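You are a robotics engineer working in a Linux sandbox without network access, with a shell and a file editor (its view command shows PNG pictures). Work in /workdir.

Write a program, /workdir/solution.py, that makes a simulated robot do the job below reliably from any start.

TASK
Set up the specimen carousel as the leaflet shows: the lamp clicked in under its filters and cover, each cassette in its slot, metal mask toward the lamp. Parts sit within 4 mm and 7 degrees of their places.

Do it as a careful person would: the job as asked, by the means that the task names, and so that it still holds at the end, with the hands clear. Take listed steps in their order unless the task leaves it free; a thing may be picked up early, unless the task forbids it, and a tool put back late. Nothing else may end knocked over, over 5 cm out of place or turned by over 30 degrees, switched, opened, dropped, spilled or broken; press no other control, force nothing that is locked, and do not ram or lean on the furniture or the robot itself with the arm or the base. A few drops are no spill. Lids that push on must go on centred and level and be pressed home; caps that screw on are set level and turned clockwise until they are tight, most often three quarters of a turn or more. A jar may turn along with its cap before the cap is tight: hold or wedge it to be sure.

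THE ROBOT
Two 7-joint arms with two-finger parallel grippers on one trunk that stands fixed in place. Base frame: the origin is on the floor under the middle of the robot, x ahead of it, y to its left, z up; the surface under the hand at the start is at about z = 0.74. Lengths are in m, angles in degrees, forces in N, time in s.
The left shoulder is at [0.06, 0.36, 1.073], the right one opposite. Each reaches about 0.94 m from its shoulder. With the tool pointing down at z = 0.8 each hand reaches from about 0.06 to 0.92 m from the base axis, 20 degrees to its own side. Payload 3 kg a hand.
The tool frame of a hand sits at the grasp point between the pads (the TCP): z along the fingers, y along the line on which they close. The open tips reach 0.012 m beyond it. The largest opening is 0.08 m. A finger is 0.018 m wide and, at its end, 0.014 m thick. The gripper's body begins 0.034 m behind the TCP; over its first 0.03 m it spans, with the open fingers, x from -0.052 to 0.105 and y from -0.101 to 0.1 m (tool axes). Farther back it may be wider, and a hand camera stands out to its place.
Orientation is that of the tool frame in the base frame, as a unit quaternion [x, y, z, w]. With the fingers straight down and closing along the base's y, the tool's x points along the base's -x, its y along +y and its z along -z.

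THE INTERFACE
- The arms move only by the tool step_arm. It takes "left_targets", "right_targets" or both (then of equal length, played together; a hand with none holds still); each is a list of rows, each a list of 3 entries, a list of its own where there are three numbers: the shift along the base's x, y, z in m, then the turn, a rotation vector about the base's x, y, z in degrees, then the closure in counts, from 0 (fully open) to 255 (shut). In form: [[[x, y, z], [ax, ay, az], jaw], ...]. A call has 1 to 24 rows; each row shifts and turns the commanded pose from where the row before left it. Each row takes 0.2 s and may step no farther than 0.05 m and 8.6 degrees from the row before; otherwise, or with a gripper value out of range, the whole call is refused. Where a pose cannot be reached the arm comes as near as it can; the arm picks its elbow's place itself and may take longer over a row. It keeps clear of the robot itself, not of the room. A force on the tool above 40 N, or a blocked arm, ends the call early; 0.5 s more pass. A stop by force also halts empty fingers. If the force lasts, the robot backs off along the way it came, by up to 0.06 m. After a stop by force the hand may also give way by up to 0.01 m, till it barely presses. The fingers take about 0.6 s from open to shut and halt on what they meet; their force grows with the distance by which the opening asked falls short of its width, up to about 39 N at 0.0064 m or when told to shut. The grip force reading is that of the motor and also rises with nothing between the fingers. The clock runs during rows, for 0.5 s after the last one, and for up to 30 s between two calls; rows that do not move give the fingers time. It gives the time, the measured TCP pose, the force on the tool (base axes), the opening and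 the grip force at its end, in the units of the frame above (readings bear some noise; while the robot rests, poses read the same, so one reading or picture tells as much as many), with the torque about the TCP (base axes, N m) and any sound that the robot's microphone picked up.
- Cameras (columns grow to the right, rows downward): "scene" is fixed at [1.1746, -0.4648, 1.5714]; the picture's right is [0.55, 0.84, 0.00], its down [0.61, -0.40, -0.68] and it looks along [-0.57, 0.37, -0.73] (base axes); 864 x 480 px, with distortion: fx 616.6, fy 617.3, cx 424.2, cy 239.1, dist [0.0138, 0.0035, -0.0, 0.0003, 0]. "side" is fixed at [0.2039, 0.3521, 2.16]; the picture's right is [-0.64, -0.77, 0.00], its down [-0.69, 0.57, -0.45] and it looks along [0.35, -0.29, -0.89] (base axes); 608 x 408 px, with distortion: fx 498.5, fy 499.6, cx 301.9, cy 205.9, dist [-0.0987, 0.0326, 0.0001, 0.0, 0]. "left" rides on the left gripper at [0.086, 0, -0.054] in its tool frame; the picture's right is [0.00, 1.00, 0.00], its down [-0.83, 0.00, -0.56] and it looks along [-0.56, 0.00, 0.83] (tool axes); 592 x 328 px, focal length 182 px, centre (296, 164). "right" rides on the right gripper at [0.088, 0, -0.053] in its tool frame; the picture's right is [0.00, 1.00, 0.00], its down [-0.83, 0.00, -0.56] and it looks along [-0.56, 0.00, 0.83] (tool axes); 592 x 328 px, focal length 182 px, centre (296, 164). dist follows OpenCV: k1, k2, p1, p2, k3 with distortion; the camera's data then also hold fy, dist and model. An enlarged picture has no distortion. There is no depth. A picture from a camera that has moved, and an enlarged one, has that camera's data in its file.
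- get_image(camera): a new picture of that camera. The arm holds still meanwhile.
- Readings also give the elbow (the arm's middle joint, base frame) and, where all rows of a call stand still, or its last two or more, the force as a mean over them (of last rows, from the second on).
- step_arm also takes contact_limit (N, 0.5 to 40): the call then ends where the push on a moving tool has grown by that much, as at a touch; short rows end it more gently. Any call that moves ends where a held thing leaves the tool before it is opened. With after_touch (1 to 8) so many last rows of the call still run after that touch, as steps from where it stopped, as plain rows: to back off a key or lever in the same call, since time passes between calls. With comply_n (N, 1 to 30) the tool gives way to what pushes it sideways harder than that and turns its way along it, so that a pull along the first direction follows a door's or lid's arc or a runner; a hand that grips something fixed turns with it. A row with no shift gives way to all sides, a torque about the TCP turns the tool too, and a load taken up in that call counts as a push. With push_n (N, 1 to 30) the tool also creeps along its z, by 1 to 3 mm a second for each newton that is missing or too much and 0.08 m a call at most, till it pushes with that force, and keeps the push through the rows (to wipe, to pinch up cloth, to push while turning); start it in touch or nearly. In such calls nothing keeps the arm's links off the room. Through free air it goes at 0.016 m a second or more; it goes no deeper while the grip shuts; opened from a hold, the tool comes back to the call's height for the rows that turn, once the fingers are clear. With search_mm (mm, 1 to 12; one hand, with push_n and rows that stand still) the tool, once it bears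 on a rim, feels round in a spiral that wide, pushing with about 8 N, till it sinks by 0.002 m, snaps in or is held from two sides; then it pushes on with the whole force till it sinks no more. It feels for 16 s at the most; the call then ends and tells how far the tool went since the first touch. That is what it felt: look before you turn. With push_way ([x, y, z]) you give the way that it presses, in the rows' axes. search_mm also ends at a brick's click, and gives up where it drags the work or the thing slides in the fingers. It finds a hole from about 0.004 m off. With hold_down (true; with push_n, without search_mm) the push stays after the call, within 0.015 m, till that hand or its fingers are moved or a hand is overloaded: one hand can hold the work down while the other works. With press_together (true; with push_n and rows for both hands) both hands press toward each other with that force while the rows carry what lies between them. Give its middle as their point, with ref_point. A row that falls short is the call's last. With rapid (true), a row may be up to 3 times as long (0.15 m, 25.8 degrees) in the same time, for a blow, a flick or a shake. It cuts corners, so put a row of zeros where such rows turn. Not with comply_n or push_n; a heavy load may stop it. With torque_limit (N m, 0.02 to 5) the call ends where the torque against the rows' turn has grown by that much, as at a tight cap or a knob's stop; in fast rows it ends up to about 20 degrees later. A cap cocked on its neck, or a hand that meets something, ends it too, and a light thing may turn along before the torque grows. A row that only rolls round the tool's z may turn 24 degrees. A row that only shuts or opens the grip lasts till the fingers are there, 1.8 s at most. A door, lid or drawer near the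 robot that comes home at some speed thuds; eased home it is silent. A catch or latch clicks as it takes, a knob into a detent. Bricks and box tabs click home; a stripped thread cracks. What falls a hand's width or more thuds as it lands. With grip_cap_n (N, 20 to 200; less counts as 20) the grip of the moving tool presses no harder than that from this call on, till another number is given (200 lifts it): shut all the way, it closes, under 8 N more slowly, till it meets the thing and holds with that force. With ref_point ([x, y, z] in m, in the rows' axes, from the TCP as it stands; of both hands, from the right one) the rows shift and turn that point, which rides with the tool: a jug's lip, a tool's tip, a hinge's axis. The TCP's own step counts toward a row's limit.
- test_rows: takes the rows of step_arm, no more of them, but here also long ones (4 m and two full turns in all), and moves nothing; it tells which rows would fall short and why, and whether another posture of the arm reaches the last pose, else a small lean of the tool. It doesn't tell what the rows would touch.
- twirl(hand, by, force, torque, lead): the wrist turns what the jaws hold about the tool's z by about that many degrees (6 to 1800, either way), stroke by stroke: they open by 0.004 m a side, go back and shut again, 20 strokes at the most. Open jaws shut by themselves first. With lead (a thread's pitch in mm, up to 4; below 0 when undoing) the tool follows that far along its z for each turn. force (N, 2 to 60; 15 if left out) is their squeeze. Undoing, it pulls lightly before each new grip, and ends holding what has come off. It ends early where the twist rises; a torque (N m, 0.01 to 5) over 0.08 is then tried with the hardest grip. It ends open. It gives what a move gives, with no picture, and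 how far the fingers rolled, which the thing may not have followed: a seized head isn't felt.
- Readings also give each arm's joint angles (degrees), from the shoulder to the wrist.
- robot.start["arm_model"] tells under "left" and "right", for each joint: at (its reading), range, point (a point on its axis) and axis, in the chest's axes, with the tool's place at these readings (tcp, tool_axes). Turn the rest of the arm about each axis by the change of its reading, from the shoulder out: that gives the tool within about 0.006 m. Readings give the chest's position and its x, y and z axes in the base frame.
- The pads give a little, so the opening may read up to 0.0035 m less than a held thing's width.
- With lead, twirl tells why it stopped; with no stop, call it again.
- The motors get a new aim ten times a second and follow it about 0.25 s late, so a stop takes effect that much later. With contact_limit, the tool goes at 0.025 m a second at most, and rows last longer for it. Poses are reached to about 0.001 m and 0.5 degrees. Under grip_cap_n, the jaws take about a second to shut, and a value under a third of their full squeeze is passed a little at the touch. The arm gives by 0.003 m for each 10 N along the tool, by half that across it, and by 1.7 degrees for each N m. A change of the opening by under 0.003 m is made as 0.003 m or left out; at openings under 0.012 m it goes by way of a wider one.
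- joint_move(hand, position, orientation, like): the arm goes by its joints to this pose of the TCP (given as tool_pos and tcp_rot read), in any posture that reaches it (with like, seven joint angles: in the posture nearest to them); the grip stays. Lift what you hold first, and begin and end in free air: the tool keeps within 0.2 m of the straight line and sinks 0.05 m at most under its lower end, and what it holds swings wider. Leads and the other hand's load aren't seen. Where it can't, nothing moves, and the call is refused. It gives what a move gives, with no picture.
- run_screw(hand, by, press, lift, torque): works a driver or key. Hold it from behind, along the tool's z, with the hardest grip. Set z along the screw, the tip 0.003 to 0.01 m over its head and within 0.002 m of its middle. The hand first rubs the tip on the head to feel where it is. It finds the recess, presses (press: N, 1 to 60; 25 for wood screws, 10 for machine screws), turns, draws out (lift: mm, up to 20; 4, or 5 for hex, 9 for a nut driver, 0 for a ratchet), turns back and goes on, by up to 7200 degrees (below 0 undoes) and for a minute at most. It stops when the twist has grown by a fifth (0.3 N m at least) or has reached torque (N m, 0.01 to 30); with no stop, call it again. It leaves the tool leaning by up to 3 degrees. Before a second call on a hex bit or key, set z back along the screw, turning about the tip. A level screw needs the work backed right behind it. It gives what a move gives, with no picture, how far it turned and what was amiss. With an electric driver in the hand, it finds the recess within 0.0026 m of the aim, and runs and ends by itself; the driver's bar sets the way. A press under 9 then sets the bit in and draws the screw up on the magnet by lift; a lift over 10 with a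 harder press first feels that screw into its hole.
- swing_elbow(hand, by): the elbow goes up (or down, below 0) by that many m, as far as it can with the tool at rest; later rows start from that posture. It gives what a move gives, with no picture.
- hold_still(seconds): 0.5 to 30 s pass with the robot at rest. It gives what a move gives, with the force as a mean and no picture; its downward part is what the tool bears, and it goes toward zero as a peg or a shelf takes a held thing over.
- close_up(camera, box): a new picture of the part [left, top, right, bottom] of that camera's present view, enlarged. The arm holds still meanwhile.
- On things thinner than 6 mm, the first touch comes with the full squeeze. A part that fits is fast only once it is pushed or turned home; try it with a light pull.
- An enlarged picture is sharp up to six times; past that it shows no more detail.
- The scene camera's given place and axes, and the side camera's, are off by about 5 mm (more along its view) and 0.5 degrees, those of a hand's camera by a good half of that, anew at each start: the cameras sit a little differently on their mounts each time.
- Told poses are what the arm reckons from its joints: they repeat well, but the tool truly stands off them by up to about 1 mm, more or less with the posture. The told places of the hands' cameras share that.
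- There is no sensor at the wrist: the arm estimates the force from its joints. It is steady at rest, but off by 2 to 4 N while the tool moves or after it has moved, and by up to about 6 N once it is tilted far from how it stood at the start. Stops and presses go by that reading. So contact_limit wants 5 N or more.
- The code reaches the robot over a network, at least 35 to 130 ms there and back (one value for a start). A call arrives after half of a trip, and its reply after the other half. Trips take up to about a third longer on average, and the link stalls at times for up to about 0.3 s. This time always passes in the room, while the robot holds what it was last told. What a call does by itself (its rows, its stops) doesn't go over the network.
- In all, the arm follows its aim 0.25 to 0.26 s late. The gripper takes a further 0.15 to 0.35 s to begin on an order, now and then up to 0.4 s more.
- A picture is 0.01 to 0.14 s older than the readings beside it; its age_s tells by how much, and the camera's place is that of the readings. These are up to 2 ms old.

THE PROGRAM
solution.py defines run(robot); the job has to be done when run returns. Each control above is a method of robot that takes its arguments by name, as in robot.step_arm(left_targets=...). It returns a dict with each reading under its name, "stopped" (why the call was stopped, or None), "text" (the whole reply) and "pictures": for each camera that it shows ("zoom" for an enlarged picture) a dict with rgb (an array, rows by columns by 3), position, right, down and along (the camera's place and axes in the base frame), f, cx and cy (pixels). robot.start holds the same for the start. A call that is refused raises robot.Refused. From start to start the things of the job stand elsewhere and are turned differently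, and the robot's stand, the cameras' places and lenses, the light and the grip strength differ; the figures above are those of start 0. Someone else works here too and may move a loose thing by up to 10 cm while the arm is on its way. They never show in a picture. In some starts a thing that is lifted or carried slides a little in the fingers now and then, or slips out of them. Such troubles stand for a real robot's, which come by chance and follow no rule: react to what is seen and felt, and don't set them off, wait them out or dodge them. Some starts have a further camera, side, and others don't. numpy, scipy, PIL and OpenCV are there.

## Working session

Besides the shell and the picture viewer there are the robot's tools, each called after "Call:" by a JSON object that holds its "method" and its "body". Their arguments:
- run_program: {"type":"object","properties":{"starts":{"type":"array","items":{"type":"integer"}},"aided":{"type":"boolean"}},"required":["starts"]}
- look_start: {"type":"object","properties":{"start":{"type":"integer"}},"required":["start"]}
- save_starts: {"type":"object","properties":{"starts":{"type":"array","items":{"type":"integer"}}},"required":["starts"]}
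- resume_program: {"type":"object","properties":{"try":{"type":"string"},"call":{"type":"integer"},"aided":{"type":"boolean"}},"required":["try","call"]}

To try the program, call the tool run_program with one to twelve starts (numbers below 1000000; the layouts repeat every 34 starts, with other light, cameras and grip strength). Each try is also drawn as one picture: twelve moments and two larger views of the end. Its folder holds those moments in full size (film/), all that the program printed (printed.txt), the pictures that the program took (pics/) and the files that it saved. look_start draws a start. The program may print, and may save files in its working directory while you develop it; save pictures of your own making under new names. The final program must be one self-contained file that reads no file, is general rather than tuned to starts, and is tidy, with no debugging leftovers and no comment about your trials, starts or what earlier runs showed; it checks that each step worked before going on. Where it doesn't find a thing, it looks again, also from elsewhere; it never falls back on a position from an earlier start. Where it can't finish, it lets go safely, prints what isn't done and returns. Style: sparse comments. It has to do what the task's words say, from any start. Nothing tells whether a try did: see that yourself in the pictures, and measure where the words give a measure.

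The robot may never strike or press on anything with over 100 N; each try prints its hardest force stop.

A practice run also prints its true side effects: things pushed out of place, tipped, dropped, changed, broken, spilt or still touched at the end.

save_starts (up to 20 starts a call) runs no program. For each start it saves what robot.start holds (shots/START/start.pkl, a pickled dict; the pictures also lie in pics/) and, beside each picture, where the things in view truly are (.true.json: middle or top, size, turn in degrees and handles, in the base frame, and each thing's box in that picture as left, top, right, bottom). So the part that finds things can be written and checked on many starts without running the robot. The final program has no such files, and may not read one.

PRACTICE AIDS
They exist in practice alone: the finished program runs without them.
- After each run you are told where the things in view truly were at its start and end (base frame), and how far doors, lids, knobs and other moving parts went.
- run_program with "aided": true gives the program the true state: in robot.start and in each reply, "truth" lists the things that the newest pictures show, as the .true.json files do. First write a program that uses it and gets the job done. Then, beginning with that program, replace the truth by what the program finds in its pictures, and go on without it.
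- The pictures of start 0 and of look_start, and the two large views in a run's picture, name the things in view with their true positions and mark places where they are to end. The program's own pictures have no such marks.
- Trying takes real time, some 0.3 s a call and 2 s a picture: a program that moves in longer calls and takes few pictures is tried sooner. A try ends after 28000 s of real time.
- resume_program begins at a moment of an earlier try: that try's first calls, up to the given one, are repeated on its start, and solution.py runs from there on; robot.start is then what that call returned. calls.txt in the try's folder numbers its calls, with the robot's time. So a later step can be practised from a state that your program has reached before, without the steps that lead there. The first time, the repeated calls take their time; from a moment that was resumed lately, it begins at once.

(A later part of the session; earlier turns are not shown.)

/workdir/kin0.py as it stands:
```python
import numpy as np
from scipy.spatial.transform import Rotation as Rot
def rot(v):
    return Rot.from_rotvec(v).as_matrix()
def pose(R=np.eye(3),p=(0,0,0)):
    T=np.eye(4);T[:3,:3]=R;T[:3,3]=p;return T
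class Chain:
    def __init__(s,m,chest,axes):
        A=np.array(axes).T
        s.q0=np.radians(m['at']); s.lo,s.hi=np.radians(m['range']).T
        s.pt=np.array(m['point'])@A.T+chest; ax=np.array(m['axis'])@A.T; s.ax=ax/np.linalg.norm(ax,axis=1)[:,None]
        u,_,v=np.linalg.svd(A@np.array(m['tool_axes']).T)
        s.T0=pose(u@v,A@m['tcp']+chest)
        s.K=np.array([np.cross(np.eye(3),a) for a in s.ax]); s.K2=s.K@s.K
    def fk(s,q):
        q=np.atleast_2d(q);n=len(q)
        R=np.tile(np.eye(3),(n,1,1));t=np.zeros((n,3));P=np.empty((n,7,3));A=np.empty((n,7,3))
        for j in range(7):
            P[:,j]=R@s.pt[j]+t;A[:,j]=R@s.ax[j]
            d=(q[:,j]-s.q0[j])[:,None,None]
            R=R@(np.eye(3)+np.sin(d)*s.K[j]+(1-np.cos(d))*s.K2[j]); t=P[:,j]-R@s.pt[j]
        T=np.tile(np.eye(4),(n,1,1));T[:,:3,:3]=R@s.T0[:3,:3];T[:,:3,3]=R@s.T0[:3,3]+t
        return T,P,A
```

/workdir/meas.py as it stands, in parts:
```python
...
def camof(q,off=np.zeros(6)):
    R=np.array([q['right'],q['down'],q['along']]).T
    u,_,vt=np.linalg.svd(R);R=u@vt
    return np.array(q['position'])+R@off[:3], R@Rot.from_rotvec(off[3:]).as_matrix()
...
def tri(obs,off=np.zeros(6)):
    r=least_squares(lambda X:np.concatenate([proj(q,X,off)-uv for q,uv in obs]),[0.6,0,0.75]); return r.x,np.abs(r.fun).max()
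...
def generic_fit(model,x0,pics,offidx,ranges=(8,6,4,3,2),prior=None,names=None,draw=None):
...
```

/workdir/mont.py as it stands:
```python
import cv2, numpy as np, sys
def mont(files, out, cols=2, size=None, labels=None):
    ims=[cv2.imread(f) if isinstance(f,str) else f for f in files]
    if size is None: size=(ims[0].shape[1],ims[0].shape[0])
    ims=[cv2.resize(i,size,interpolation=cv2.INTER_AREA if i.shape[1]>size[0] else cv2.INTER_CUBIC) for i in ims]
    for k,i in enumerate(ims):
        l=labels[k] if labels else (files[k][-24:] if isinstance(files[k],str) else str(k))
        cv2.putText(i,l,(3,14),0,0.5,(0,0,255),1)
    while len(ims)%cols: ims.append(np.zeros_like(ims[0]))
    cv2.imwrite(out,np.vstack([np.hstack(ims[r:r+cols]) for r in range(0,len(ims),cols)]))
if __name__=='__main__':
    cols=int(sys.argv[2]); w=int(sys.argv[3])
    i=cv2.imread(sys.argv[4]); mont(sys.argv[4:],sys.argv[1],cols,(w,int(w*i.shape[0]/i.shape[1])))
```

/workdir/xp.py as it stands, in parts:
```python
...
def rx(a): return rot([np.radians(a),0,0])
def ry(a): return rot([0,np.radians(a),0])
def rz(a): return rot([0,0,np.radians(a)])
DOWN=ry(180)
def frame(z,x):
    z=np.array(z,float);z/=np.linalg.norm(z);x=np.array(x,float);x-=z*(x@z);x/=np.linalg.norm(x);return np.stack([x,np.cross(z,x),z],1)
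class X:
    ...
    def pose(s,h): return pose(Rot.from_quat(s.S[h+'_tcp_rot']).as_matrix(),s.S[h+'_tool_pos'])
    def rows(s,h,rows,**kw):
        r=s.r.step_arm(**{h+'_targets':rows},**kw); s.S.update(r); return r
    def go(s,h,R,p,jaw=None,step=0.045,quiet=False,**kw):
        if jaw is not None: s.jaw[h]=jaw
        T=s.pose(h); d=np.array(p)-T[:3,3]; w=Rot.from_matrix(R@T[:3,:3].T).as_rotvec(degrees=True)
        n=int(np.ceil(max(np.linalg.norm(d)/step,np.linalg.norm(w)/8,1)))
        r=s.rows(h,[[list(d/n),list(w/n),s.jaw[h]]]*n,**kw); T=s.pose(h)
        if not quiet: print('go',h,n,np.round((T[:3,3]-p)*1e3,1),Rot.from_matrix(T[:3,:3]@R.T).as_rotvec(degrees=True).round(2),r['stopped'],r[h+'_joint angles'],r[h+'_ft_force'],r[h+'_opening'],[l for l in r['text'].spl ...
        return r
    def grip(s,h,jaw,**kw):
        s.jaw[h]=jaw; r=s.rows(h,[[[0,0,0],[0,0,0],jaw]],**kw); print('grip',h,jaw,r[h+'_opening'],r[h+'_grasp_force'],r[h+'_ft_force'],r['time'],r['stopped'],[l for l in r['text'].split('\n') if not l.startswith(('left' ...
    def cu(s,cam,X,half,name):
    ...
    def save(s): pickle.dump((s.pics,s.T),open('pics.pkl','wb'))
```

Call:
{"method": "run_program", "body": {"starts": [23]}}

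```text
start 23: the program ran to its end; ended at 77 s after 76 calls; force stops 0; side effects: none; picture: runs/005_start23/film.png
truly, at the start (base frame, m): specimen carousel middle [0.586, 0.059, 0.769], turned -95.0 degrees; panel cassette middle [0.608, -0.33, 0.755], turned -126.0 degrees; swatch cassette middle [0.726, -0.215, 0.765], turned 171.0 degrees; swatch cassette middle [0.616, -0.161, 0.764], turned 87.0 degrees; swatch cassette middle [0.676, -0.344, 0.76], turned -18.0 degrees; swatch cassette middle [0.61, -0.111, 0.754], turned -14.0 degrees; swatch cassette middle [0.738, -0.137, 0.761], turned 84.0 degrees; swatch cassette middle [0.664, -0.205, 0.751], turned -179.0 degrees; swatch cassette middle [0.589, -0.228, 0.751], turned -165.0 degrees; swatch cassette middle [0.515, -0.351, 0.752], turned -62.0 degrees; narrow filter middle [0.715, 0.316, 0.792], turned -82.0 degrees; wide filter middle [0.544, 0.357, 0.801], turned -88.0 degrees; lamp cover middle [0.726, 0.249, 0.759], turned -89.0 degrees; xenon lamp middle [0.649, 0.36, 0.791], turned -88.0 degrees; parts tray middle [0.621, 0.305, 0.749], turned -88.0 degrees; parts tray middle [0.635, -0.21, 0.75], turned -90.0 degrees
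truly, at the end (base frame, m): specimen carousel middle [0.586, 0.059, 0.769], turned -95.0 degrees; panel cassette middle [0.608, -0.33, 0.755], turned -126.0 degrees; swatch cassette middle [0.726, -0.215, 0.765], turned 171.0 degrees; swatch cassette middle [0.616, -0.161, 0.764], turned 87.0 degrees; swatch cassette middle [0.676, -0.344, 0.76], turned -18.0 degrees; swatch cassette middle [0.61, -0.111, 0.754], turned -14.0 degrees; swatch cassette middle [0.738, -0.137, 0.761], turned 84.0 degrees; swatch cassette middle [0.664, -0.205, 0.751], turned -179.0 degrees; swatch cassette middle [0.589, -0.228, 0.751], turned -165.0 degrees; swatch cassette middle [0.515, -0.351, 0.752], turned -62.0 degrees; narrow filter middle [0.715, 0.316, 0.792], turned -82.0 degrees; wide filter middle [0.544, 0.357, 0.801], turned -88.0 degrees; lamp cover middle [0.726, 0.249, 0.759], turned -89.0 degrees; xenon lamp middle [0.649, 0.36, 0.791], turned -88.0 degrees; parts tray middle [0.635, -0.21, 0.75], turned -90.0 degrees; parts tray middle [0.621, 0.305, 0.749], turned -88.0 degrees
ight 4 [ 0.  -1.   0.3] [-0.23 -0.34 -0.  ] None [16.4, 3.1, 18.9, 126.0, -1.8, 50.9, 36.4] [0.1, 2.0, -0.9] 0.049 []
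go right 1 [-0.1  1.   0.1] [-0.23  0.23 -0.  ] None [16.5, 3.5, 19.0, 125.5, -1.6, 51.5, 36.4] [1.6, 1.7, -1.0] 0.049 []
go left 14 [ 0.3 -0.3 -0.3] [-0.08 -0.07  0.05] None [4.1, -4.6, -12.7, 140.4, 71.6, 83.3, 44.0] [1.4, -0.2, -0.4] 0.0801 []
go right 12 [-0.4 -0.5 -0.4] [-0.    0.16 -0.16] None [13.9, 3.4, 21.4, 125.8, -1.5, 51.2, -53.6] [0.3, 1.3, 1.0] 0.049 []
go right 23 [-0.4 -0.3 -0.1] [-0.24 -0.08 -0.32] None [116.0, 46.3, -91.4, 122.1, 50.3, 69.3, 91.2] [1.3, 2.7, -0.2] 0.049 []
go right 17 [-0.2  0.3 -0.3] [-0.15  0.06  0.54] None [112.4, 16.4, -79.7, 125.1, 20.0, 53.7, -24.6] [-0.4, 1.9, -1.3] 0.049 []
go right 6 [ 0.4 -0.2  0. ] [ 0.   -0.23 -0.34] None [115.7, 26.4, -85.2, 124.3, 31.7, 57.4, 13.1] [0.8, 0.1, -1.1] 0.049 []
go left 23 [ 30.4  59.  -20.8] [ -0.35 -93.58 -55.71] None [1.1, -20.3, 2.0, 151.9, 81.5, 61.3, 118.9] [2.7, -1.6, -2.3] 0.049 []
go right 13 [-0.3 -0.5 -0.5] [-0.18 -0.26 -0.02] None [138.4, -18.6, -97.7, 141.1, 65.3, 18.3, -114.6] [2.2, 1.8, -5.5] 0.049 []
every row is in reach
go left 14 [ 30.3 114.5  34.7] [ -0.1  -93.07 -55.39] None [-11.5, -21.0, 13.9, 151.9, 84.0, 64.9, 118.8] [3.2, -2.8, -1.4] 0.049 []
every row is in reach
go left 14 [ 30.4 136.1  55.9] [ -0.1  -93.07 -55.39] None [-11.5, -20.9, 13.8, 151.9, 83.9, 64.9, 118.8] [2.3, -2.5, -2.0] 0.049 []
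every row is in reach
go left 14 [ 30.4 150.2  70. ] [ -0.1  -93.07 -55.39] None [-11.5, -20.9, 13.8, 151.9, 83.9, 64.9, 118.8] [2.3, -2.4, -2.0] 0.049 []
every row is in reach
go left 14 [ 30.2 159.2  79.2] [ -0.1  -93.07 -55.39] None [-28.4, -23.4, 29.3, 151.8, 87.1, 71.0, 118.3] [2.9, -2.4, -2.1] 0.049 []
go left 14 [ 30.3  57.6 -23.5] [ -0.37 -92.62 -55.35] None [-41.2, -27.0, 40.6, 151.7, 89.9, 77.0, 118.6] [2.7, -3.4, -1.2] 0.049 []
go left 21 [0.6 0.9 0.4] [-0.13 -0.24 -0.27] None [-32.3, -31.6, 41.6, 144.3, 69.9, 75.1, -24.7] [2.3, 0.6, -0.6] 0.049 []
go left 2 [-0.1 -0.5 -0.6] [-0.18  0.56  0.14] None [-30.6, -23.2, 52.1, 144.9, 76.6, 61.9, -25.8] [0.6, 0.3, 0.0] 0.049 []
go left 1 [-0.3  0.5  0.8] [-0.03 -0.15 -0.06] None [-32.0, -19.7, 57.9, 144.4, 79.4, 56.6, -27.7] [0.0, -1.7, -1.5] 0.049 []
go left 1 [ 0.9 -0.1 -0.9] [-0.03 -0.26 -0.02] None [-32.8, -15.1, 61.7, 143.5, 80.2, 51.3, -28.7] [0.6, -1.7, -0.1] 0.049 []
go left 1 [-0.7 -0.4  0.4] [0.44 0.15 0.06] None [-33.2, -12.1, 64.2, 142.8, 79.6, 48.0, -28.0] [1.9, -1.1, 0.4] 0.049 []
```

```bash
cd /workdir; R=runs/005_start23; head -35 $R/printed.txt | cut -c1-150; python3 mont.py v/a.png 3 592 $R/hand{0,1,2}.png $R/fing{0,1,2}.png $R/arm{0,1}.png $R/own.png $R/sc{0,1}.png $R/ho1.png
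```

```text
go left 5 [-0.1  0.   0.6] [-0.23 -0.23 -0.11] None [2.8, -29.2, -7.8, 143.1, -4.0, 65.8, -2.5] [-0.7, -0.4, -2.4] 0.0801 []
go right 4 [-0.5  0.3  0.4] [-0.11 -0.11 -0.  ] None [9.5, -8.4, 10.5, 139.4, 1.9, 48.8, 18.7] [1.6, 1.4, -0.2] 0.0801 []
0 [ 0.1 -0.3 -0.3] [0.0, 1.0, 0.0, 0.0] [1.5, 1.3, -0.3] 3.8
0 [ 0.1 -0.3 -0.3] [0.0, 1.0, 0.0, 0.0] [1.5, 1.4, -0.3] 4.6
0.0003 [ 0.1 -0.3 -0.3] [0.0, 1.0, 0.0, 0.0] [1.5, 1.3, -0.3] 5.5
0.0003 [ 0.9  0.7 -0.3] [0.0, 1.0, 0.0, 0.0] [1.9, 0.7, -1.1] 6.3
0.0003 [1.1 0.6 0.7] [0.0, 1.0, 0.0, 0.0] [1.9, 0.9, -0.7] 7.1
0.0003 [1.  0.6 0.6] [0.0, 1.0, 0.0, 0.0] [1.8, 0.9, -0.7] 7.9
-0.0003 [1.1 0.6 0.7] [0.0, 1.0, 0.0, 0.0] [1.8, 0.9, -0.7] 8.7
-0.0003 [1.1 0.6 0.7] [0.0, 1.0, 0.0, 0.0] [1.8, 0.9, -0.7] 9.5
-0.0003 [ 1.1 -0.4 -0.3] [0.0, 1.0, 0.0, 0.0] [1.7, 1.6, -0.6] 10.3
-0.0003 [ 0.  -0.6 -0.5] [0.0, 1.0, 0.0, 0.0] [1.8, 1.2, -1.3] 11.1
0.001 [1.3 0.7 0.8] [0.0, 1.0, 0.0, 0.0] [1.2, 0.9, -1.2] 11.9
0.001 [1.9 1.7 1.9] [0.0, 1.0, 0.0, 0.0] [0.8, 0.7, -1.5] 12.8
-0.001 [1.  0.8 0.4] [0.0, 1.0, 0.0, 0.0] [1.6, -0.2, -1.5] 13.6
-0.001 [ 0.1 -0.3 -0.4] [0.0, 1.0, 0.0, 0.0] [2.2, -0.3, -1.6] 14.3
0 [ 0.2 -0.3 -0.2] [0.0, 1.0, 0.0, 0.0] [2.2, -0.3, -1.6] 15.2
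0.2 [ 0.2 -0.2 -0.3] [0. 0. 0.]
0.2 [ 0.2 -0.3 -0.1] [0.46 0.46 0.46]
0.2 [ 0.3 -0.3 -0.3] [0.46 0.46 0.46]
0.2 [ 0.3 -0.5 -0.3] [1.03 0.46 1.03]
-0.2 [ 0.3 -0.2 -0.1] [0.46 0.46 0.46]
-0.2 [ 0.3 -0.3 -0.2] [0.46 0.46 0.46]
-0.2 [ 0.4 -0.4 -0.3] [0.11 0.11 0.11]
-0.2 [ 0.3 -0.3 -0.4] [0.23 0.23 0.11]
grip right 50 0.0639 0.0 [1.3, 0.3, -1.8] 22.8 None []
grip right 100 0.049 0.1 [1.3, 0.3, -1.9] 24.0 None []
grip right 150 0.033 0.0 [1.3, 0.3, -1.8] 25.2 None []
grip right 200 0.017 0.0 [1.3, 0.3, -1.8] 26.2 None []
grip right 220 0.0111 0.0 [1.3, 0.3, -1.9] 27.4 None []
grip right 255 0.0 25.4 [1.3, 0.4, -1.8] 28.6 None []
grip right 200 0.017 0.0 [1.3, 0.3, -1.9] 29.8 None []
grip right 100 0.049 0.1 [1.3, 0.3, -1.9] 31.0 None []
grip right 0 0.0801 0.2 [1.3, 0.3, -1.9] 32.2 None []
go right 4 [ 0.  -1.   0.3] [-0.23 -0.34 -0.  ] None [16.4, 3.1, 18.9, 126.0, -1.8, 50.9, 36.4] [0.1, 2.0, -0.9] 0.049 []
```

View /workdir/v/a.png

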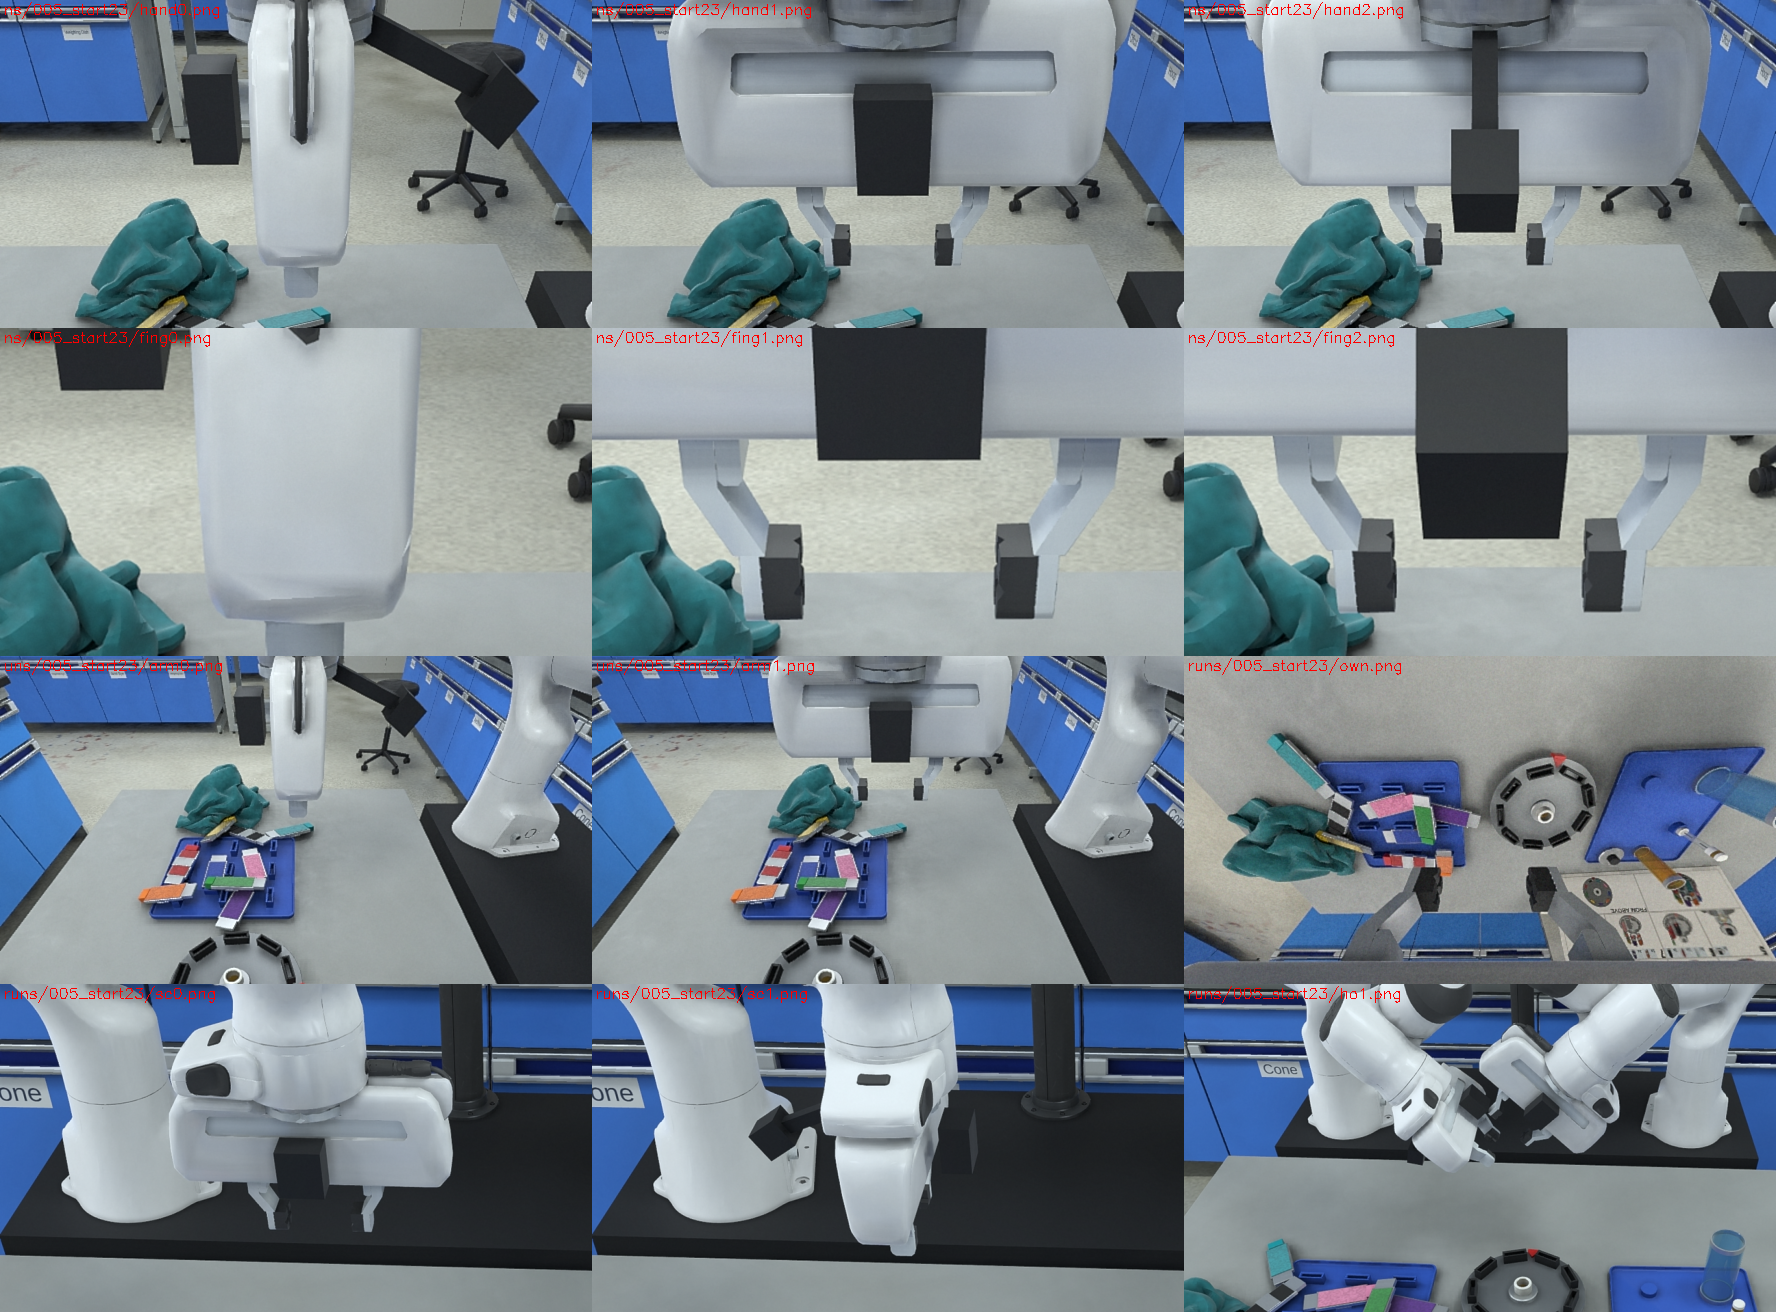

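```bash
cd /workdir; cat > m2.py <<'E'
from meas import *
pics,T=pickle.load(open('runs/005_start23/pics.pkl','rb'))
P={q['name']:q for q in pics}
def onplane(n,uv,axis,val):
    q=P[n]; H=np.linalg.inv(q['tcp']['right']); c,R=camof(q); d=R@[(uv[0]-q['cx'])/q['f'],(uv[1]-q['cy'])/q['f'],1]
    c=H[:3,:3]@c+H[:3,3]; d=H[:3,:3]@d; return ((c+d*(val-c[axis])/d[axis])*1e3).round(1)
print('box',[onplane('hand0',uv,1,0.015) for uv in[(182,68),(236,68),(193,164),(239,164),(189,53)]])
print('cam',[onplane('hand0',uv,1,0.013) for uv in[(500,149),(539,101),(505,52),(456,100),(365,45),(372,20)]])
print('body near end',[onplane('hand0',uv,1,0.095) for uv in[(258,255),(347,255),(249,70),(354,70),(300,266)]])
print('box face',[onplane('hand1',(u-592,v),0,-0.052) for u,v in[(853,98),(933,98),(857,195),(929,195)]])
print('body',[onplane('hand1',(u-592,v),0,-0.016) for u,v in[(700,186),(1082,186),(680,160),(1100,160),(667,30),(1116,30)]])
print('finger',[onplane('fing1',(u-592,v-328),0,-0.009) for u,v in[(744,618),(765,618),(804,618),(800,558),(760,558),(738,556),(683,485),(715,485),(680,440),(1056,618),(996,618),(1062,556),(1116,485)]])
print('cam2',[onplane('hand2',(u-1184,v),0,0.10) for u,v in[(1451,194),(1519,194)]])
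E
python3 m2.py
cat > m3.py <<'E'
from meas import *
from mont import mont
pics,T=pickle.load(open('runs/004_start12/pics.pkl','rb'))
P={q['name']:q for q in pics}
off=np.array([-0.00122, 0.00033, -0.0023, -0.0064, 0.00415, -0.00262])
# orange swatch corners, frame, foot, tab
def t(*a): return tri([(P[n],uv) for n,uv in a],off)
A=t(('cas6_0',(178,780-656)),('cas6_1',(772-592,781-656)),('cas6_2',(1404-1184,890-656)))
print(A)
A=t(('cas6_0',(178,780-656)),('cas6_1',(860-592,712-656)),('cas6_2',(1497-1184,908-656)))
print(A)
A=t(('cas6_0',(178,780-656)),('cas6_1',(772-592,781-656)),('cas6_2',(1497-1184,908-656)))
print(A)
A=t(('cas6_0',(178,780-656)),('cas6_1',(860-592,712-656)),('cas6_2',(1404-1184,890-656)))
print(A)
E
python3 m3.py
```

```text
box [array([-50.5,  15. , -85.5]), array([-27. ,  15. , -85.4]), array([-51.5,  15. , -47.6]), array([-29. ,  15. , -47.4]), array([-46.7,  15. , -90.7])]
cam [array([ 97.2,  13. , -52.5]), array([109.6,  13. , -71.9]), array([ 89.1,  13. , -89.8]), array([ 71.7,  13. , -72.6]), array([ 28.6,  13. , -92.6]), array([  30.8,   13. , -100.8])]
body near end [array([-16.5,  95. , -42.9]), array([ 19.5,  95. , -42.6]), array([ -15.7,   95. , -103.6]), array([  17.9,   95. , -103.4]), array([  0.4,  95. , -38.1])]
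box face [array([-52. , -15.2, -84.3]), array([-52. ,  16.6, -84.2]), array([-52. , -15.4, -47.8]), array([-52. ,  16.9, -47.8])]
body [array([-16. , -96.5, -37.8]), array([-16. ,  95.9, -37.3]), array([ -16. , -103.1,  -49.6]), array([-16. , 101.6, -49.1]), array([-16. , -94. , -98.8]), array([-16. ,  94.1, -98.2])]
finger [array([ -9. , -38.3,   7.6]), array([ -9. , -33. ,   7.6]), array([ -9. , -23.1,   7.6]), array([ -9. , -23.2,  -7.6]), array([ -9. , -32.9,  -7.6]), array([ -9. , -38.2,  -8.1]), array([ -9. , -49.4, -24.7]), array([ -9. , -42. , -24.6]), array([ -9. , -48.8, -34.5]), array([-9. , 40.5,  7.8]), array([-9. , 25.4,  7.7]), array([-9. , 40.4, -7.9]), array([ -9. ,  51.3, -24.4])]
cam2 [array([100. ,  11.7, -67.8]), array([100. , -13.2, -67.9])]
(array([ 0.65110596, -0.26971793,  0.76843092]), np.float64(54.21379503870406))
(array([ 0.64981598, -0.26719783,  0.75606858]), np.float64(66.76931970503577))
(array([ 0.65957747, -0.26683083,  0.76555392]), np.float64(64.2746658357006))
(array([ 0.64136961, -0.2699508 ,  0.75868372]), np.float64(2.000503640326997))
```

```bash
cd /workdir; cat > m3.py <<'E'
from meas import *
from mont import mont
from kin0 import rot
pics,T=pickle.load(open('runs/004_start12/pics.pkl','rb'))
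P={q['name']:q for q in pics}
off=np.array([-0.00122, 0.00033, -0.0023, -0.0064, 0.00415, -0.00262]); generic_fit.off=off
def t(*a): return tri([(P[n],uv) for n,uv in a],off)
def run(names,pts):
    X={}
    for k,v in pts.items():
        X[k],e=tri([(P[n],(uv[0]-592*i,uv[1]-pts_y)) for i,(n,uv) in enumerate(zip(names,v)) if uv],off); 
        print(k,X[k].round(4),round(e,1))
    return X
pts_y=656
X=run(['cas6_0','cas6_1','cas6_2'],dict(s1=[(178,780),(860,712),(1404,890)],s2=[(197,892),(772,781),(1497,908)],s3=[(426,742),(1008,874),(1483,694)],s4=[(433,857),(925,918),(1601,733)],
   f1=[(108,796),None,(1392,929)],f2=[(129,898),(717,715),(1472,946)],r1=[(166,776),(858,700),(1397,893)],r2=[(190,898),(760,775),(1503,914)],r3=[(427,737),(1011,873),(1478,688)],r4=[(436,860),(924,920),(1607,732)],
   t1=[(478,749),(1017,909),None],t2=[(483,836),(958,939),None],t3=[(427,754),(998,883),(1497,706)],t4=[(432,841),(936,916),(1592,729)]))
z=(X['s3']+X['s4']-X['s1']-X['s2']);z/=np.linalg.norm(z); x=X['s2']+X['s4']-X['s1']-X['s3'];x-=z*(x@z);x/=np.linalg.norm(x);R=np.stack([x,np.cross(z,x),z],1)
o=(X['f1']+X['f2'])/2
for k in X: print(k,((X[k]-o)@R*1e3).round(1))
pts_y=328
X=run(['cas2_0','cas2_1','cas2_2'],dict(s1=[(400,421),(991,525),(1476,378)],s2=[(412,532),(913,591),(1581,441)],m1=[(316,424),(960,474),(1437,452)],m2=[(330,545),(869,556),(1544,514)],m3=[(236,431),(907,420),(1413,512)],m4=[(253,555),(818,508),(1512,572)],f1=[(469,419),(1014,570),None],f2=[(481,518),(948,619),(1621,366)],s3=[(157,449),(843,351),(1395,560)],s4=[(172,562),(756,438),(1480,606)]))
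z=(X['s3']+X['s4']-X['s1']-X['s2']);z/=np.linalg.norm(z); x=X['s2']+X['s4']-X['s1']-X['s3'];x-=z*(x@z);x/=np.linalg.norm(x);R=np.stack([x,np.cross(z,x),z],1)
o=(X['f1']+X['f2'])/2
for k in X: print(k,((X[k]-o)@R*1e3).round(1))
E
python3 m3.py
```

```text
s1 [ 0.6414 -0.27    0.7587] 2.0
s2 [ 0.6745 -0.2648  0.7575] 1.6
s3 [ 0.6299 -0.1968  0.7567] 3.4
s4 [ 0.6632 -0.1917  0.7557] 2.1
f1 [ 0.6463 -0.2903  0.76  ] 0.5
f2 [ 0.6763 -0.2872  0.7566] 3.5
r1 [ 0.6402 -0.2731  0.7585] 1.9
r2 [ 0.6772 -0.2673  0.7565] 3.5
r3 [ 0.6285 -0.1964  0.7561] 2.2
r4 [ 0.6642 -0.1907  0.7556] 2.3
t1 [ 0.6321 -0.1811  0.7572] 1.0
t2 [ 0.6568 -0.1771  0.7568] 1.2
t3 [ 0.6336 -0.1966  0.759 ] 2.9
t4 [ 0.6591 -0.1917  0.7567] 3.5
s1 [-16.8  -0.4  21.6]
s2 [16.8 -0.3 21.7]
s3 [-16.9  -0.3  95.7]
s4 [16.8 -0.4 95.7]
f1 [-15.1  -1.2   0.8]
f2 [15.1  1.2 -0.8]
r1 [-18.5  -0.1  18.7]
r2 [19.   0.7 18.8]
r3 [-18.2   0.3  96.3]
r4 [18.  -0.4 96.5]
t1 [-12.3  -1.3 110.9]
t2 [ 12.7  -1.8 111.1]
t3 [-13.3  -2.7  95.3]
t4 [12.7 -1.2 96.2]
s1 [ 0.5599 -0.2203  0.7572] 2.1
s2 [ 0.5912 -0.2163  0.7682] 2.7
m1 [ 0.5605 -0.2455  0.7594] 4.6
m2 [ 0.5947 -0.2409  0.7721] 3.2
m3 [ 0.5639 -0.2697  0.7608] 2.4
m4 [ 0.5977 -0.2648  0.7741] 3.1
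f1 [ 0.5594 -0.1992  0.7584] 0.2
f2 [ 0.5875 -0.1949  0.7656] 1.3
s3 [ 0.5691 -0.2944  0.7596] 2.4
s4 [ 0.6006 -0.2901  0.7697] 2.4
s1 [-17.3   0.2  21.3]
s2 [16.1  0.6 21.5]
m1 [-19.2   2.3  46.4]
m2 [17.6  3.5 46.4]
m3 [-18.6   2.9  70.8]
m4 [18.   4.8 70.6]
f1 [-14.6   1.    0.3]
f2 [14.6 -1.  -0.3]
s3 [-17.3   0.6  95.9]
s4 [16.1  0.2 95.9]
```

```bash
cd /workdir
cat >> kin0.py <<'E'
    def ik(s,T,q,iters=60,rest=None):
        T=T.reshape(-1,4,4);n=len(T);q=np.array(np.broadcast_to(q,(n,7)))
        lo,hi=s.lo+0.1,s.hi-0.1; lo=lo.copy(); lo[3]=np.radians(35)
        for i in range(iters):
            F,P,A=s.fk(q)
            e=np.c_[T[:,:3,3]-F[:,:3,3],0.3*Rot.from_matrix(T[:,:3,:3]@F[:,:3,:3].transpose(0,2,1)).as_rotvec()]
            J=np.concatenate([np.cross(A,F[:,None,:3,3]-P),0.3*A],2).transpose(0,2,1)
            pull=-0.3*q*np.array([0,0,1,0,0.2,0,0])*(i<iters-15)
            d=pull+(J.transpose(0,2,1)@np.linalg.solve(J@J.transpose(0,2,1)+1e-3*np.eye(6),(e-(J@pull[...,None])[...,0])[...,None]))[...,0]
            q=np.clip(q+d/np.maximum(1,np.abs(d).max(1,keepdims=True)/0.3),lo,hi)
        return q,np.linalg.norm(e,axis=1)
E
cat >> xp.py <<'E'
    def jm(s,h,R,p):
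        c=Chain(s.r.start['arm_model'][h],s.r.start['chest position'],s.r.start['chest axes'])
        seeds=np.radians([[0,10,0,110,0,60,a] for a in(-170,-90,0,90)])
        q,e=c.ik(np.tile(pose(R,p),(4,1,1)),seeds); cost=e*1e3+np.abs(q-np.radians([0,10,0,110,0,60,-45])).sum(1); q=q[cost.argmin()]
        t=time.time(); t0=s.S['time']
        r=s.r.joint_move(hand=h,position=list(p),orientation=list(Rot.from_matrix(R).as_quat()),like=list(np.degrees(q))); s.S.update(r); T=s.pose(h)
        print('jm',h,np.degrees(q).round(1),e[cost.argmin()].round(4),r[h+'_joint angles'],np.round((T[:3,3]-p)*1e3,1),Rot.from_matrix(T[:3,:3]@R.T).as_rotvec(degrees=True).round(2),round(r['time']-t0,1),round(time.time()-t,1),r['stopped'],[l for l in r['text'].split('\n') if not l.startswith(('left','right','chest','time'))])
    def jlook(s,h,X,dist,R,ang=20):
        cam=np.array(X)-dist*R@[-np.sin(np.radians(ang)),0,np.cos(np.radians(ang))]
        return s.jm(h,R,cam-R@[0.086,0,-0.054])
E
cat > solution.py <<'E'
import sys; sys.path.insert(0,'/workdir')
from xp import *
def run(robot):
    x=X(robot); T=x.T
    C=np.array(T[0]['centre'])
    x.jm('left',DOWN,[0.45,0.4,1.1])
    for i,(yaw,pitch,roll,d) in enumerate([(0,0,0,.2),(90,0,0,.3),(0,0,50,.25),(-90,-20,0,.2),(170,20,0,.3),(30,-45,0,.25)]):
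        x.jlook('right',C,d,rz(yaw)@ry(pitch)@rx(roll)@DOWN)
        x.cu('right',C,0.1,'car%d'%i); x.cu('right',C+[0,0,0.015],0.03,'hub%d'%i)
    H=np.array([0.5,0.1,1.0])
    x.jlook('right',H-[0,0,0.04],0.22,frame([0,1,-0.0],[0,0,1]),ang=0)
    for j,name,top,zplace in ((13,'lamp',0.837,0.779+0.092),(10,'narrow',0.84,0.779+0.095),(11,'wide',0.858,0.771+0.113),(12,'cover',0.773,0.905)):
        p=np.array(T[j]['centre']); p[2]=top-0.002
        x.go('left',DOWN,p+[0,0,0.15],jaw=60 if j!=11 else 0); x.go('left',DOWN,p,step=0.02); x.grip('left',255)
        x.go('left',DOWN,p+[0,0,0.15]); x.go('left',DOWN,H)
        x.cu('right',H-[0,0,0.05],0.07,name+'_all'); x.cu('right',H-[0,0,0.01],0.02,name+'_top'); x.cu('right',H-[0,0,T[j]['size'][2]-0.012],0.02,name+'_bot')
        r=robot.get_image(camera='left'); cv2.imwrite(name+'_own.png',r['pictures']['left']['rgb'][...,::-1])
        q=np.array([C[0],C[1],zplace-0.002])
        x.go('left',DOWN,q+[0,0,0.13]); x.go('left',DOWN,q+[0,0,0.025],step=0.02,contact_limit=8)
        x.cu('left',C,0.04,name+'_own2')
        x.go('left',DOWN,q-[0,0,0.008],step=0.003,contact_limit=8)
        print('z',x.pose('left')[2,3])
        if j==13:
            for f in (15,25):
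                r=x.rows('left',[[[0,0,0],[0,0,0],255]]*8,push_n=f); print(r['text'])
        x.grip('left',60 if j!=11 else 0)
        x.go('left',DOWN,q+[0,0,0.1])
        x.cu('scene',C+[0,0,0.06],0.1,name+'_set')
    x.go('left',DOWN,[0.45,0.4,1.1])
    x.save()
E
```

```text
(no output)
```

Call:
{"method": "run_program", "body": {"starts": [23], "aided": true}}

```text
start 23: the program ran to its end; ended at 128 s after 87 calls; force stops 0; side effects: none; picture: runs/006_start23/film.png
truly, at the start (base frame, m): specimen carousel middle [0.586, 0.059, 0.769], turned -95.0 degrees; panel cassette middle [0.608, -0.33, 0.755], turned -126.0 degrees; swatch cassette middle [0.726, -0.215, 0.765], turned 171.0 degrees; swatch cassette middle [0.616, -0.161, 0.764], turned 87.0 degrees; swatch cassette middle [0.676, -0.344, 0.76], turned -18.0 degrees; swatch cassette middle [0.61, -0.111, 0.754], turned -14.0 degrees; swatch cassette middle [0.738, -0.137, 0.761], turned 84.0 degrees; swatch cassette middle [0.664, -0.205, 0.751], turned -179.0 degrees; swatch cassette middle [0.589, -0.228, 0.751], turned -165.0 degrees; swatch cassette middle [0.515, -0.351, 0.752], turned -62.0 degrees; narrow filter middle [0.715, 0.316, 0.792], turned -82.0 degrees; wide filter middle [0.544, 0.357, 0.801], turned -88.0 degrees; lamp cover middle [0.726, 0.249, 0.759], turned -89.0 degrees; xenon lamp middle [0.649, 0.36, 0.791], turned -88.0 degrees; parts tray middle [0.621, 0.305, 0.749], turned -88.0 degrees; parts tray middle [0.635, -0.21, 0.75], turned -90.0 degrees
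truly, at the end (base frame, m): specimen carousel middle [0.586, 0.059, 0.769], turned -95.0 degrees; panel cassette middle [0.608, -0.33, 0.755], turned -126.0 degrees; swatch cassette middle [0.726, -0.215, 0.765], turned 171.0 degrees; swatch cassette middle [0.616, -0.161, 0.764], turned 87.0 degrees; swatch cassette middle [0.676, -0.344, 0.76], turned -18.0 degrees; swatch cassette middle [0.61, -0.111, 0.754], turned -14.0 degrees; swatch cassette middle [0.738, -0.137, 0.761], turned 84.0 degrees; swatch cassette middle [0.664, -0.205, 0.751], turned -179.0 degrees; swatch cassette middle [0.589, -0.228, 0.751], turned -165.0 degrees; swatch cassette middle [0.515, -0.351, 0.752], turned -62.0 degrees; narrow filter middle [0.587, 0.059, 0.829], turned -82.0 degrees; wide filter middle [0.587, 0.059, 0.831], turned -88.0 degrees; lamp cover middle [0.586, 0.059, 0.893], turned -89.0 degrees; xenon lamp middle [0.587, 0.059, 0.83], turned -88.0 degrees; parts tray middle [0.635, -0.21, 0.75], turned -90.0 degrees; parts tray middle [0.621, 0.305, 0.749], turned -88.0 degrees
 None [11.6, -1.2, 19.0, 131.0, 0.2, 50.2, 30.4] [-1.1, 1.9, -2.5] 0.0498 []
go left 3 [ 0.6  0.3 -0.9] [-0.23  0.11  0.34] None [12.4, 13.9, 18.4, 110.3, -4.9, 56.6, 33.4] [-2.1, 1.5, -1.6] 0.0498 []
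go left 6 [-0.8 -0.5  0.7] [ 0.11 -0.11  0.  ] None [14.1, 22.5, 16.5, 114.7, -9.2, 43.9, 36.0] [-2.8, 0.9, -1.4] 0.0498 []
go left 12 [ 0.9 -1.3  9.9] [ 0.23 -0.11  0.  ] stopped in row 11 (left hand): the force on the tool changed by as much as was asked; the commanded pose now lies on the row's line, as far along as the tool got [14.8, 25.3, 15.7, 114.5, -10.3, 41.5, 36.7] [-1.0, 1.0, -1.7] 0.0498 ["stopped in row 11 (left hand): the force on the tool changed by as much as was asked; the commanded pose now lies on the row's line, as far along as the tool got"]
z 0.8839
grip left 0 0.0797 0.1 [-0.6, 0.3, -1.2] 100.7 None []
go left 3 [-0.1 -0.3 -0.6] [-0.23  0.   -0.  ] None [13.2, 15.9, 17.6, 112.2, -5.7, 52.6, 33.6] [-0.6, -0.7, -2.3] 0.0797 []
go left 6 [-0.3 -1.8  0.6] [ 0.23  0.23 -0.11] None [1.2, 31.7, 9.8, 96.6, -6.7, 52.5, 13.5] [0.0, 0.6, -2.9] 0.0609 []
go left 8 [-0.2  1.7  0.3] [-0.34 -0.23 -0.  ] None [2.4, 46.8, 7.5, 95.7, -8.5, 37.9, 14.2] [-1.1, -0.4, -3.3] 0.0609 []
grip left 255 0.0211 33.3 [-1.0, -0.3, -3.0] 108.8 None []
go left 4 [-0.2  0.  -0.9] [0.11 0.11 0.  ] None [1.7, 31.6, 9.1, 97.0, -6.1, 52.0, 13.2] [-0.7, -0.4, -0.8] 0.0211 []
go left 7 [-0.1 -0.2  0.5] [0.11 0.11 0.  ] None [12.3, -1.2, 18.3, 131.0, 0.5, 50.3, 30.3] [-1.6, 0.0, -1.5] 0.0211 []
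go left 3 [-0.3 -0.8 -0.1] [-0.23 -0.23  0.11] None [13.1, 12.4, 17.9, 109.0, -4.3, 59.0, 32.8] [-3.4, -0.1, -1.8] 0.0211 []
go left 6 [0.5 0.8 0.2] [-0.11  0.23 -0.  ] None [11.7, 20.9, 18.9, 114.0, -8.9, 46.7, 35.6] [-2.0, 0.9, -2.3] 0.0211 []
go left 12 [ 0.9 -1.2 10.6] [0.   0.11 0.  ] stopped in row 11 (left hand): the force on the tool changed by as much as was asked; the commanded pose now lies on the row's line, as far along as the tool got [12.5, 23.3, 18.1, 114.2, -10.1, 44.1, 36.5] [-0.1, 0.6, -2.0] 0.0211 ["stopped in row 11 (left hand): the force on the tool changed by as much as was asked; the commanded pose now lies on the row's line, as far along as the tool got"]
z 0.9056
grip left 60 0.061 0.1 [0.5, 0.7, -3.0] 123.3 None []
go left 3 [-0.3 -0.1 -0.3] [ 0.34 -0.23 -0.11] None [11.4, 14.5, 19.7, 110.9, -6.3, 55.6, 34.0] [-1.7, -0.3, -4.3] 0.061 []
go left 9 [ 1.1 -1.2  0. ] [-0.23  0.34  0.23] None [-4.6, -28.5, -1.0, 142.7, -0.3, 66.0, -5.2] [-2.4, 2.2, -2.6] 0.061 []
```

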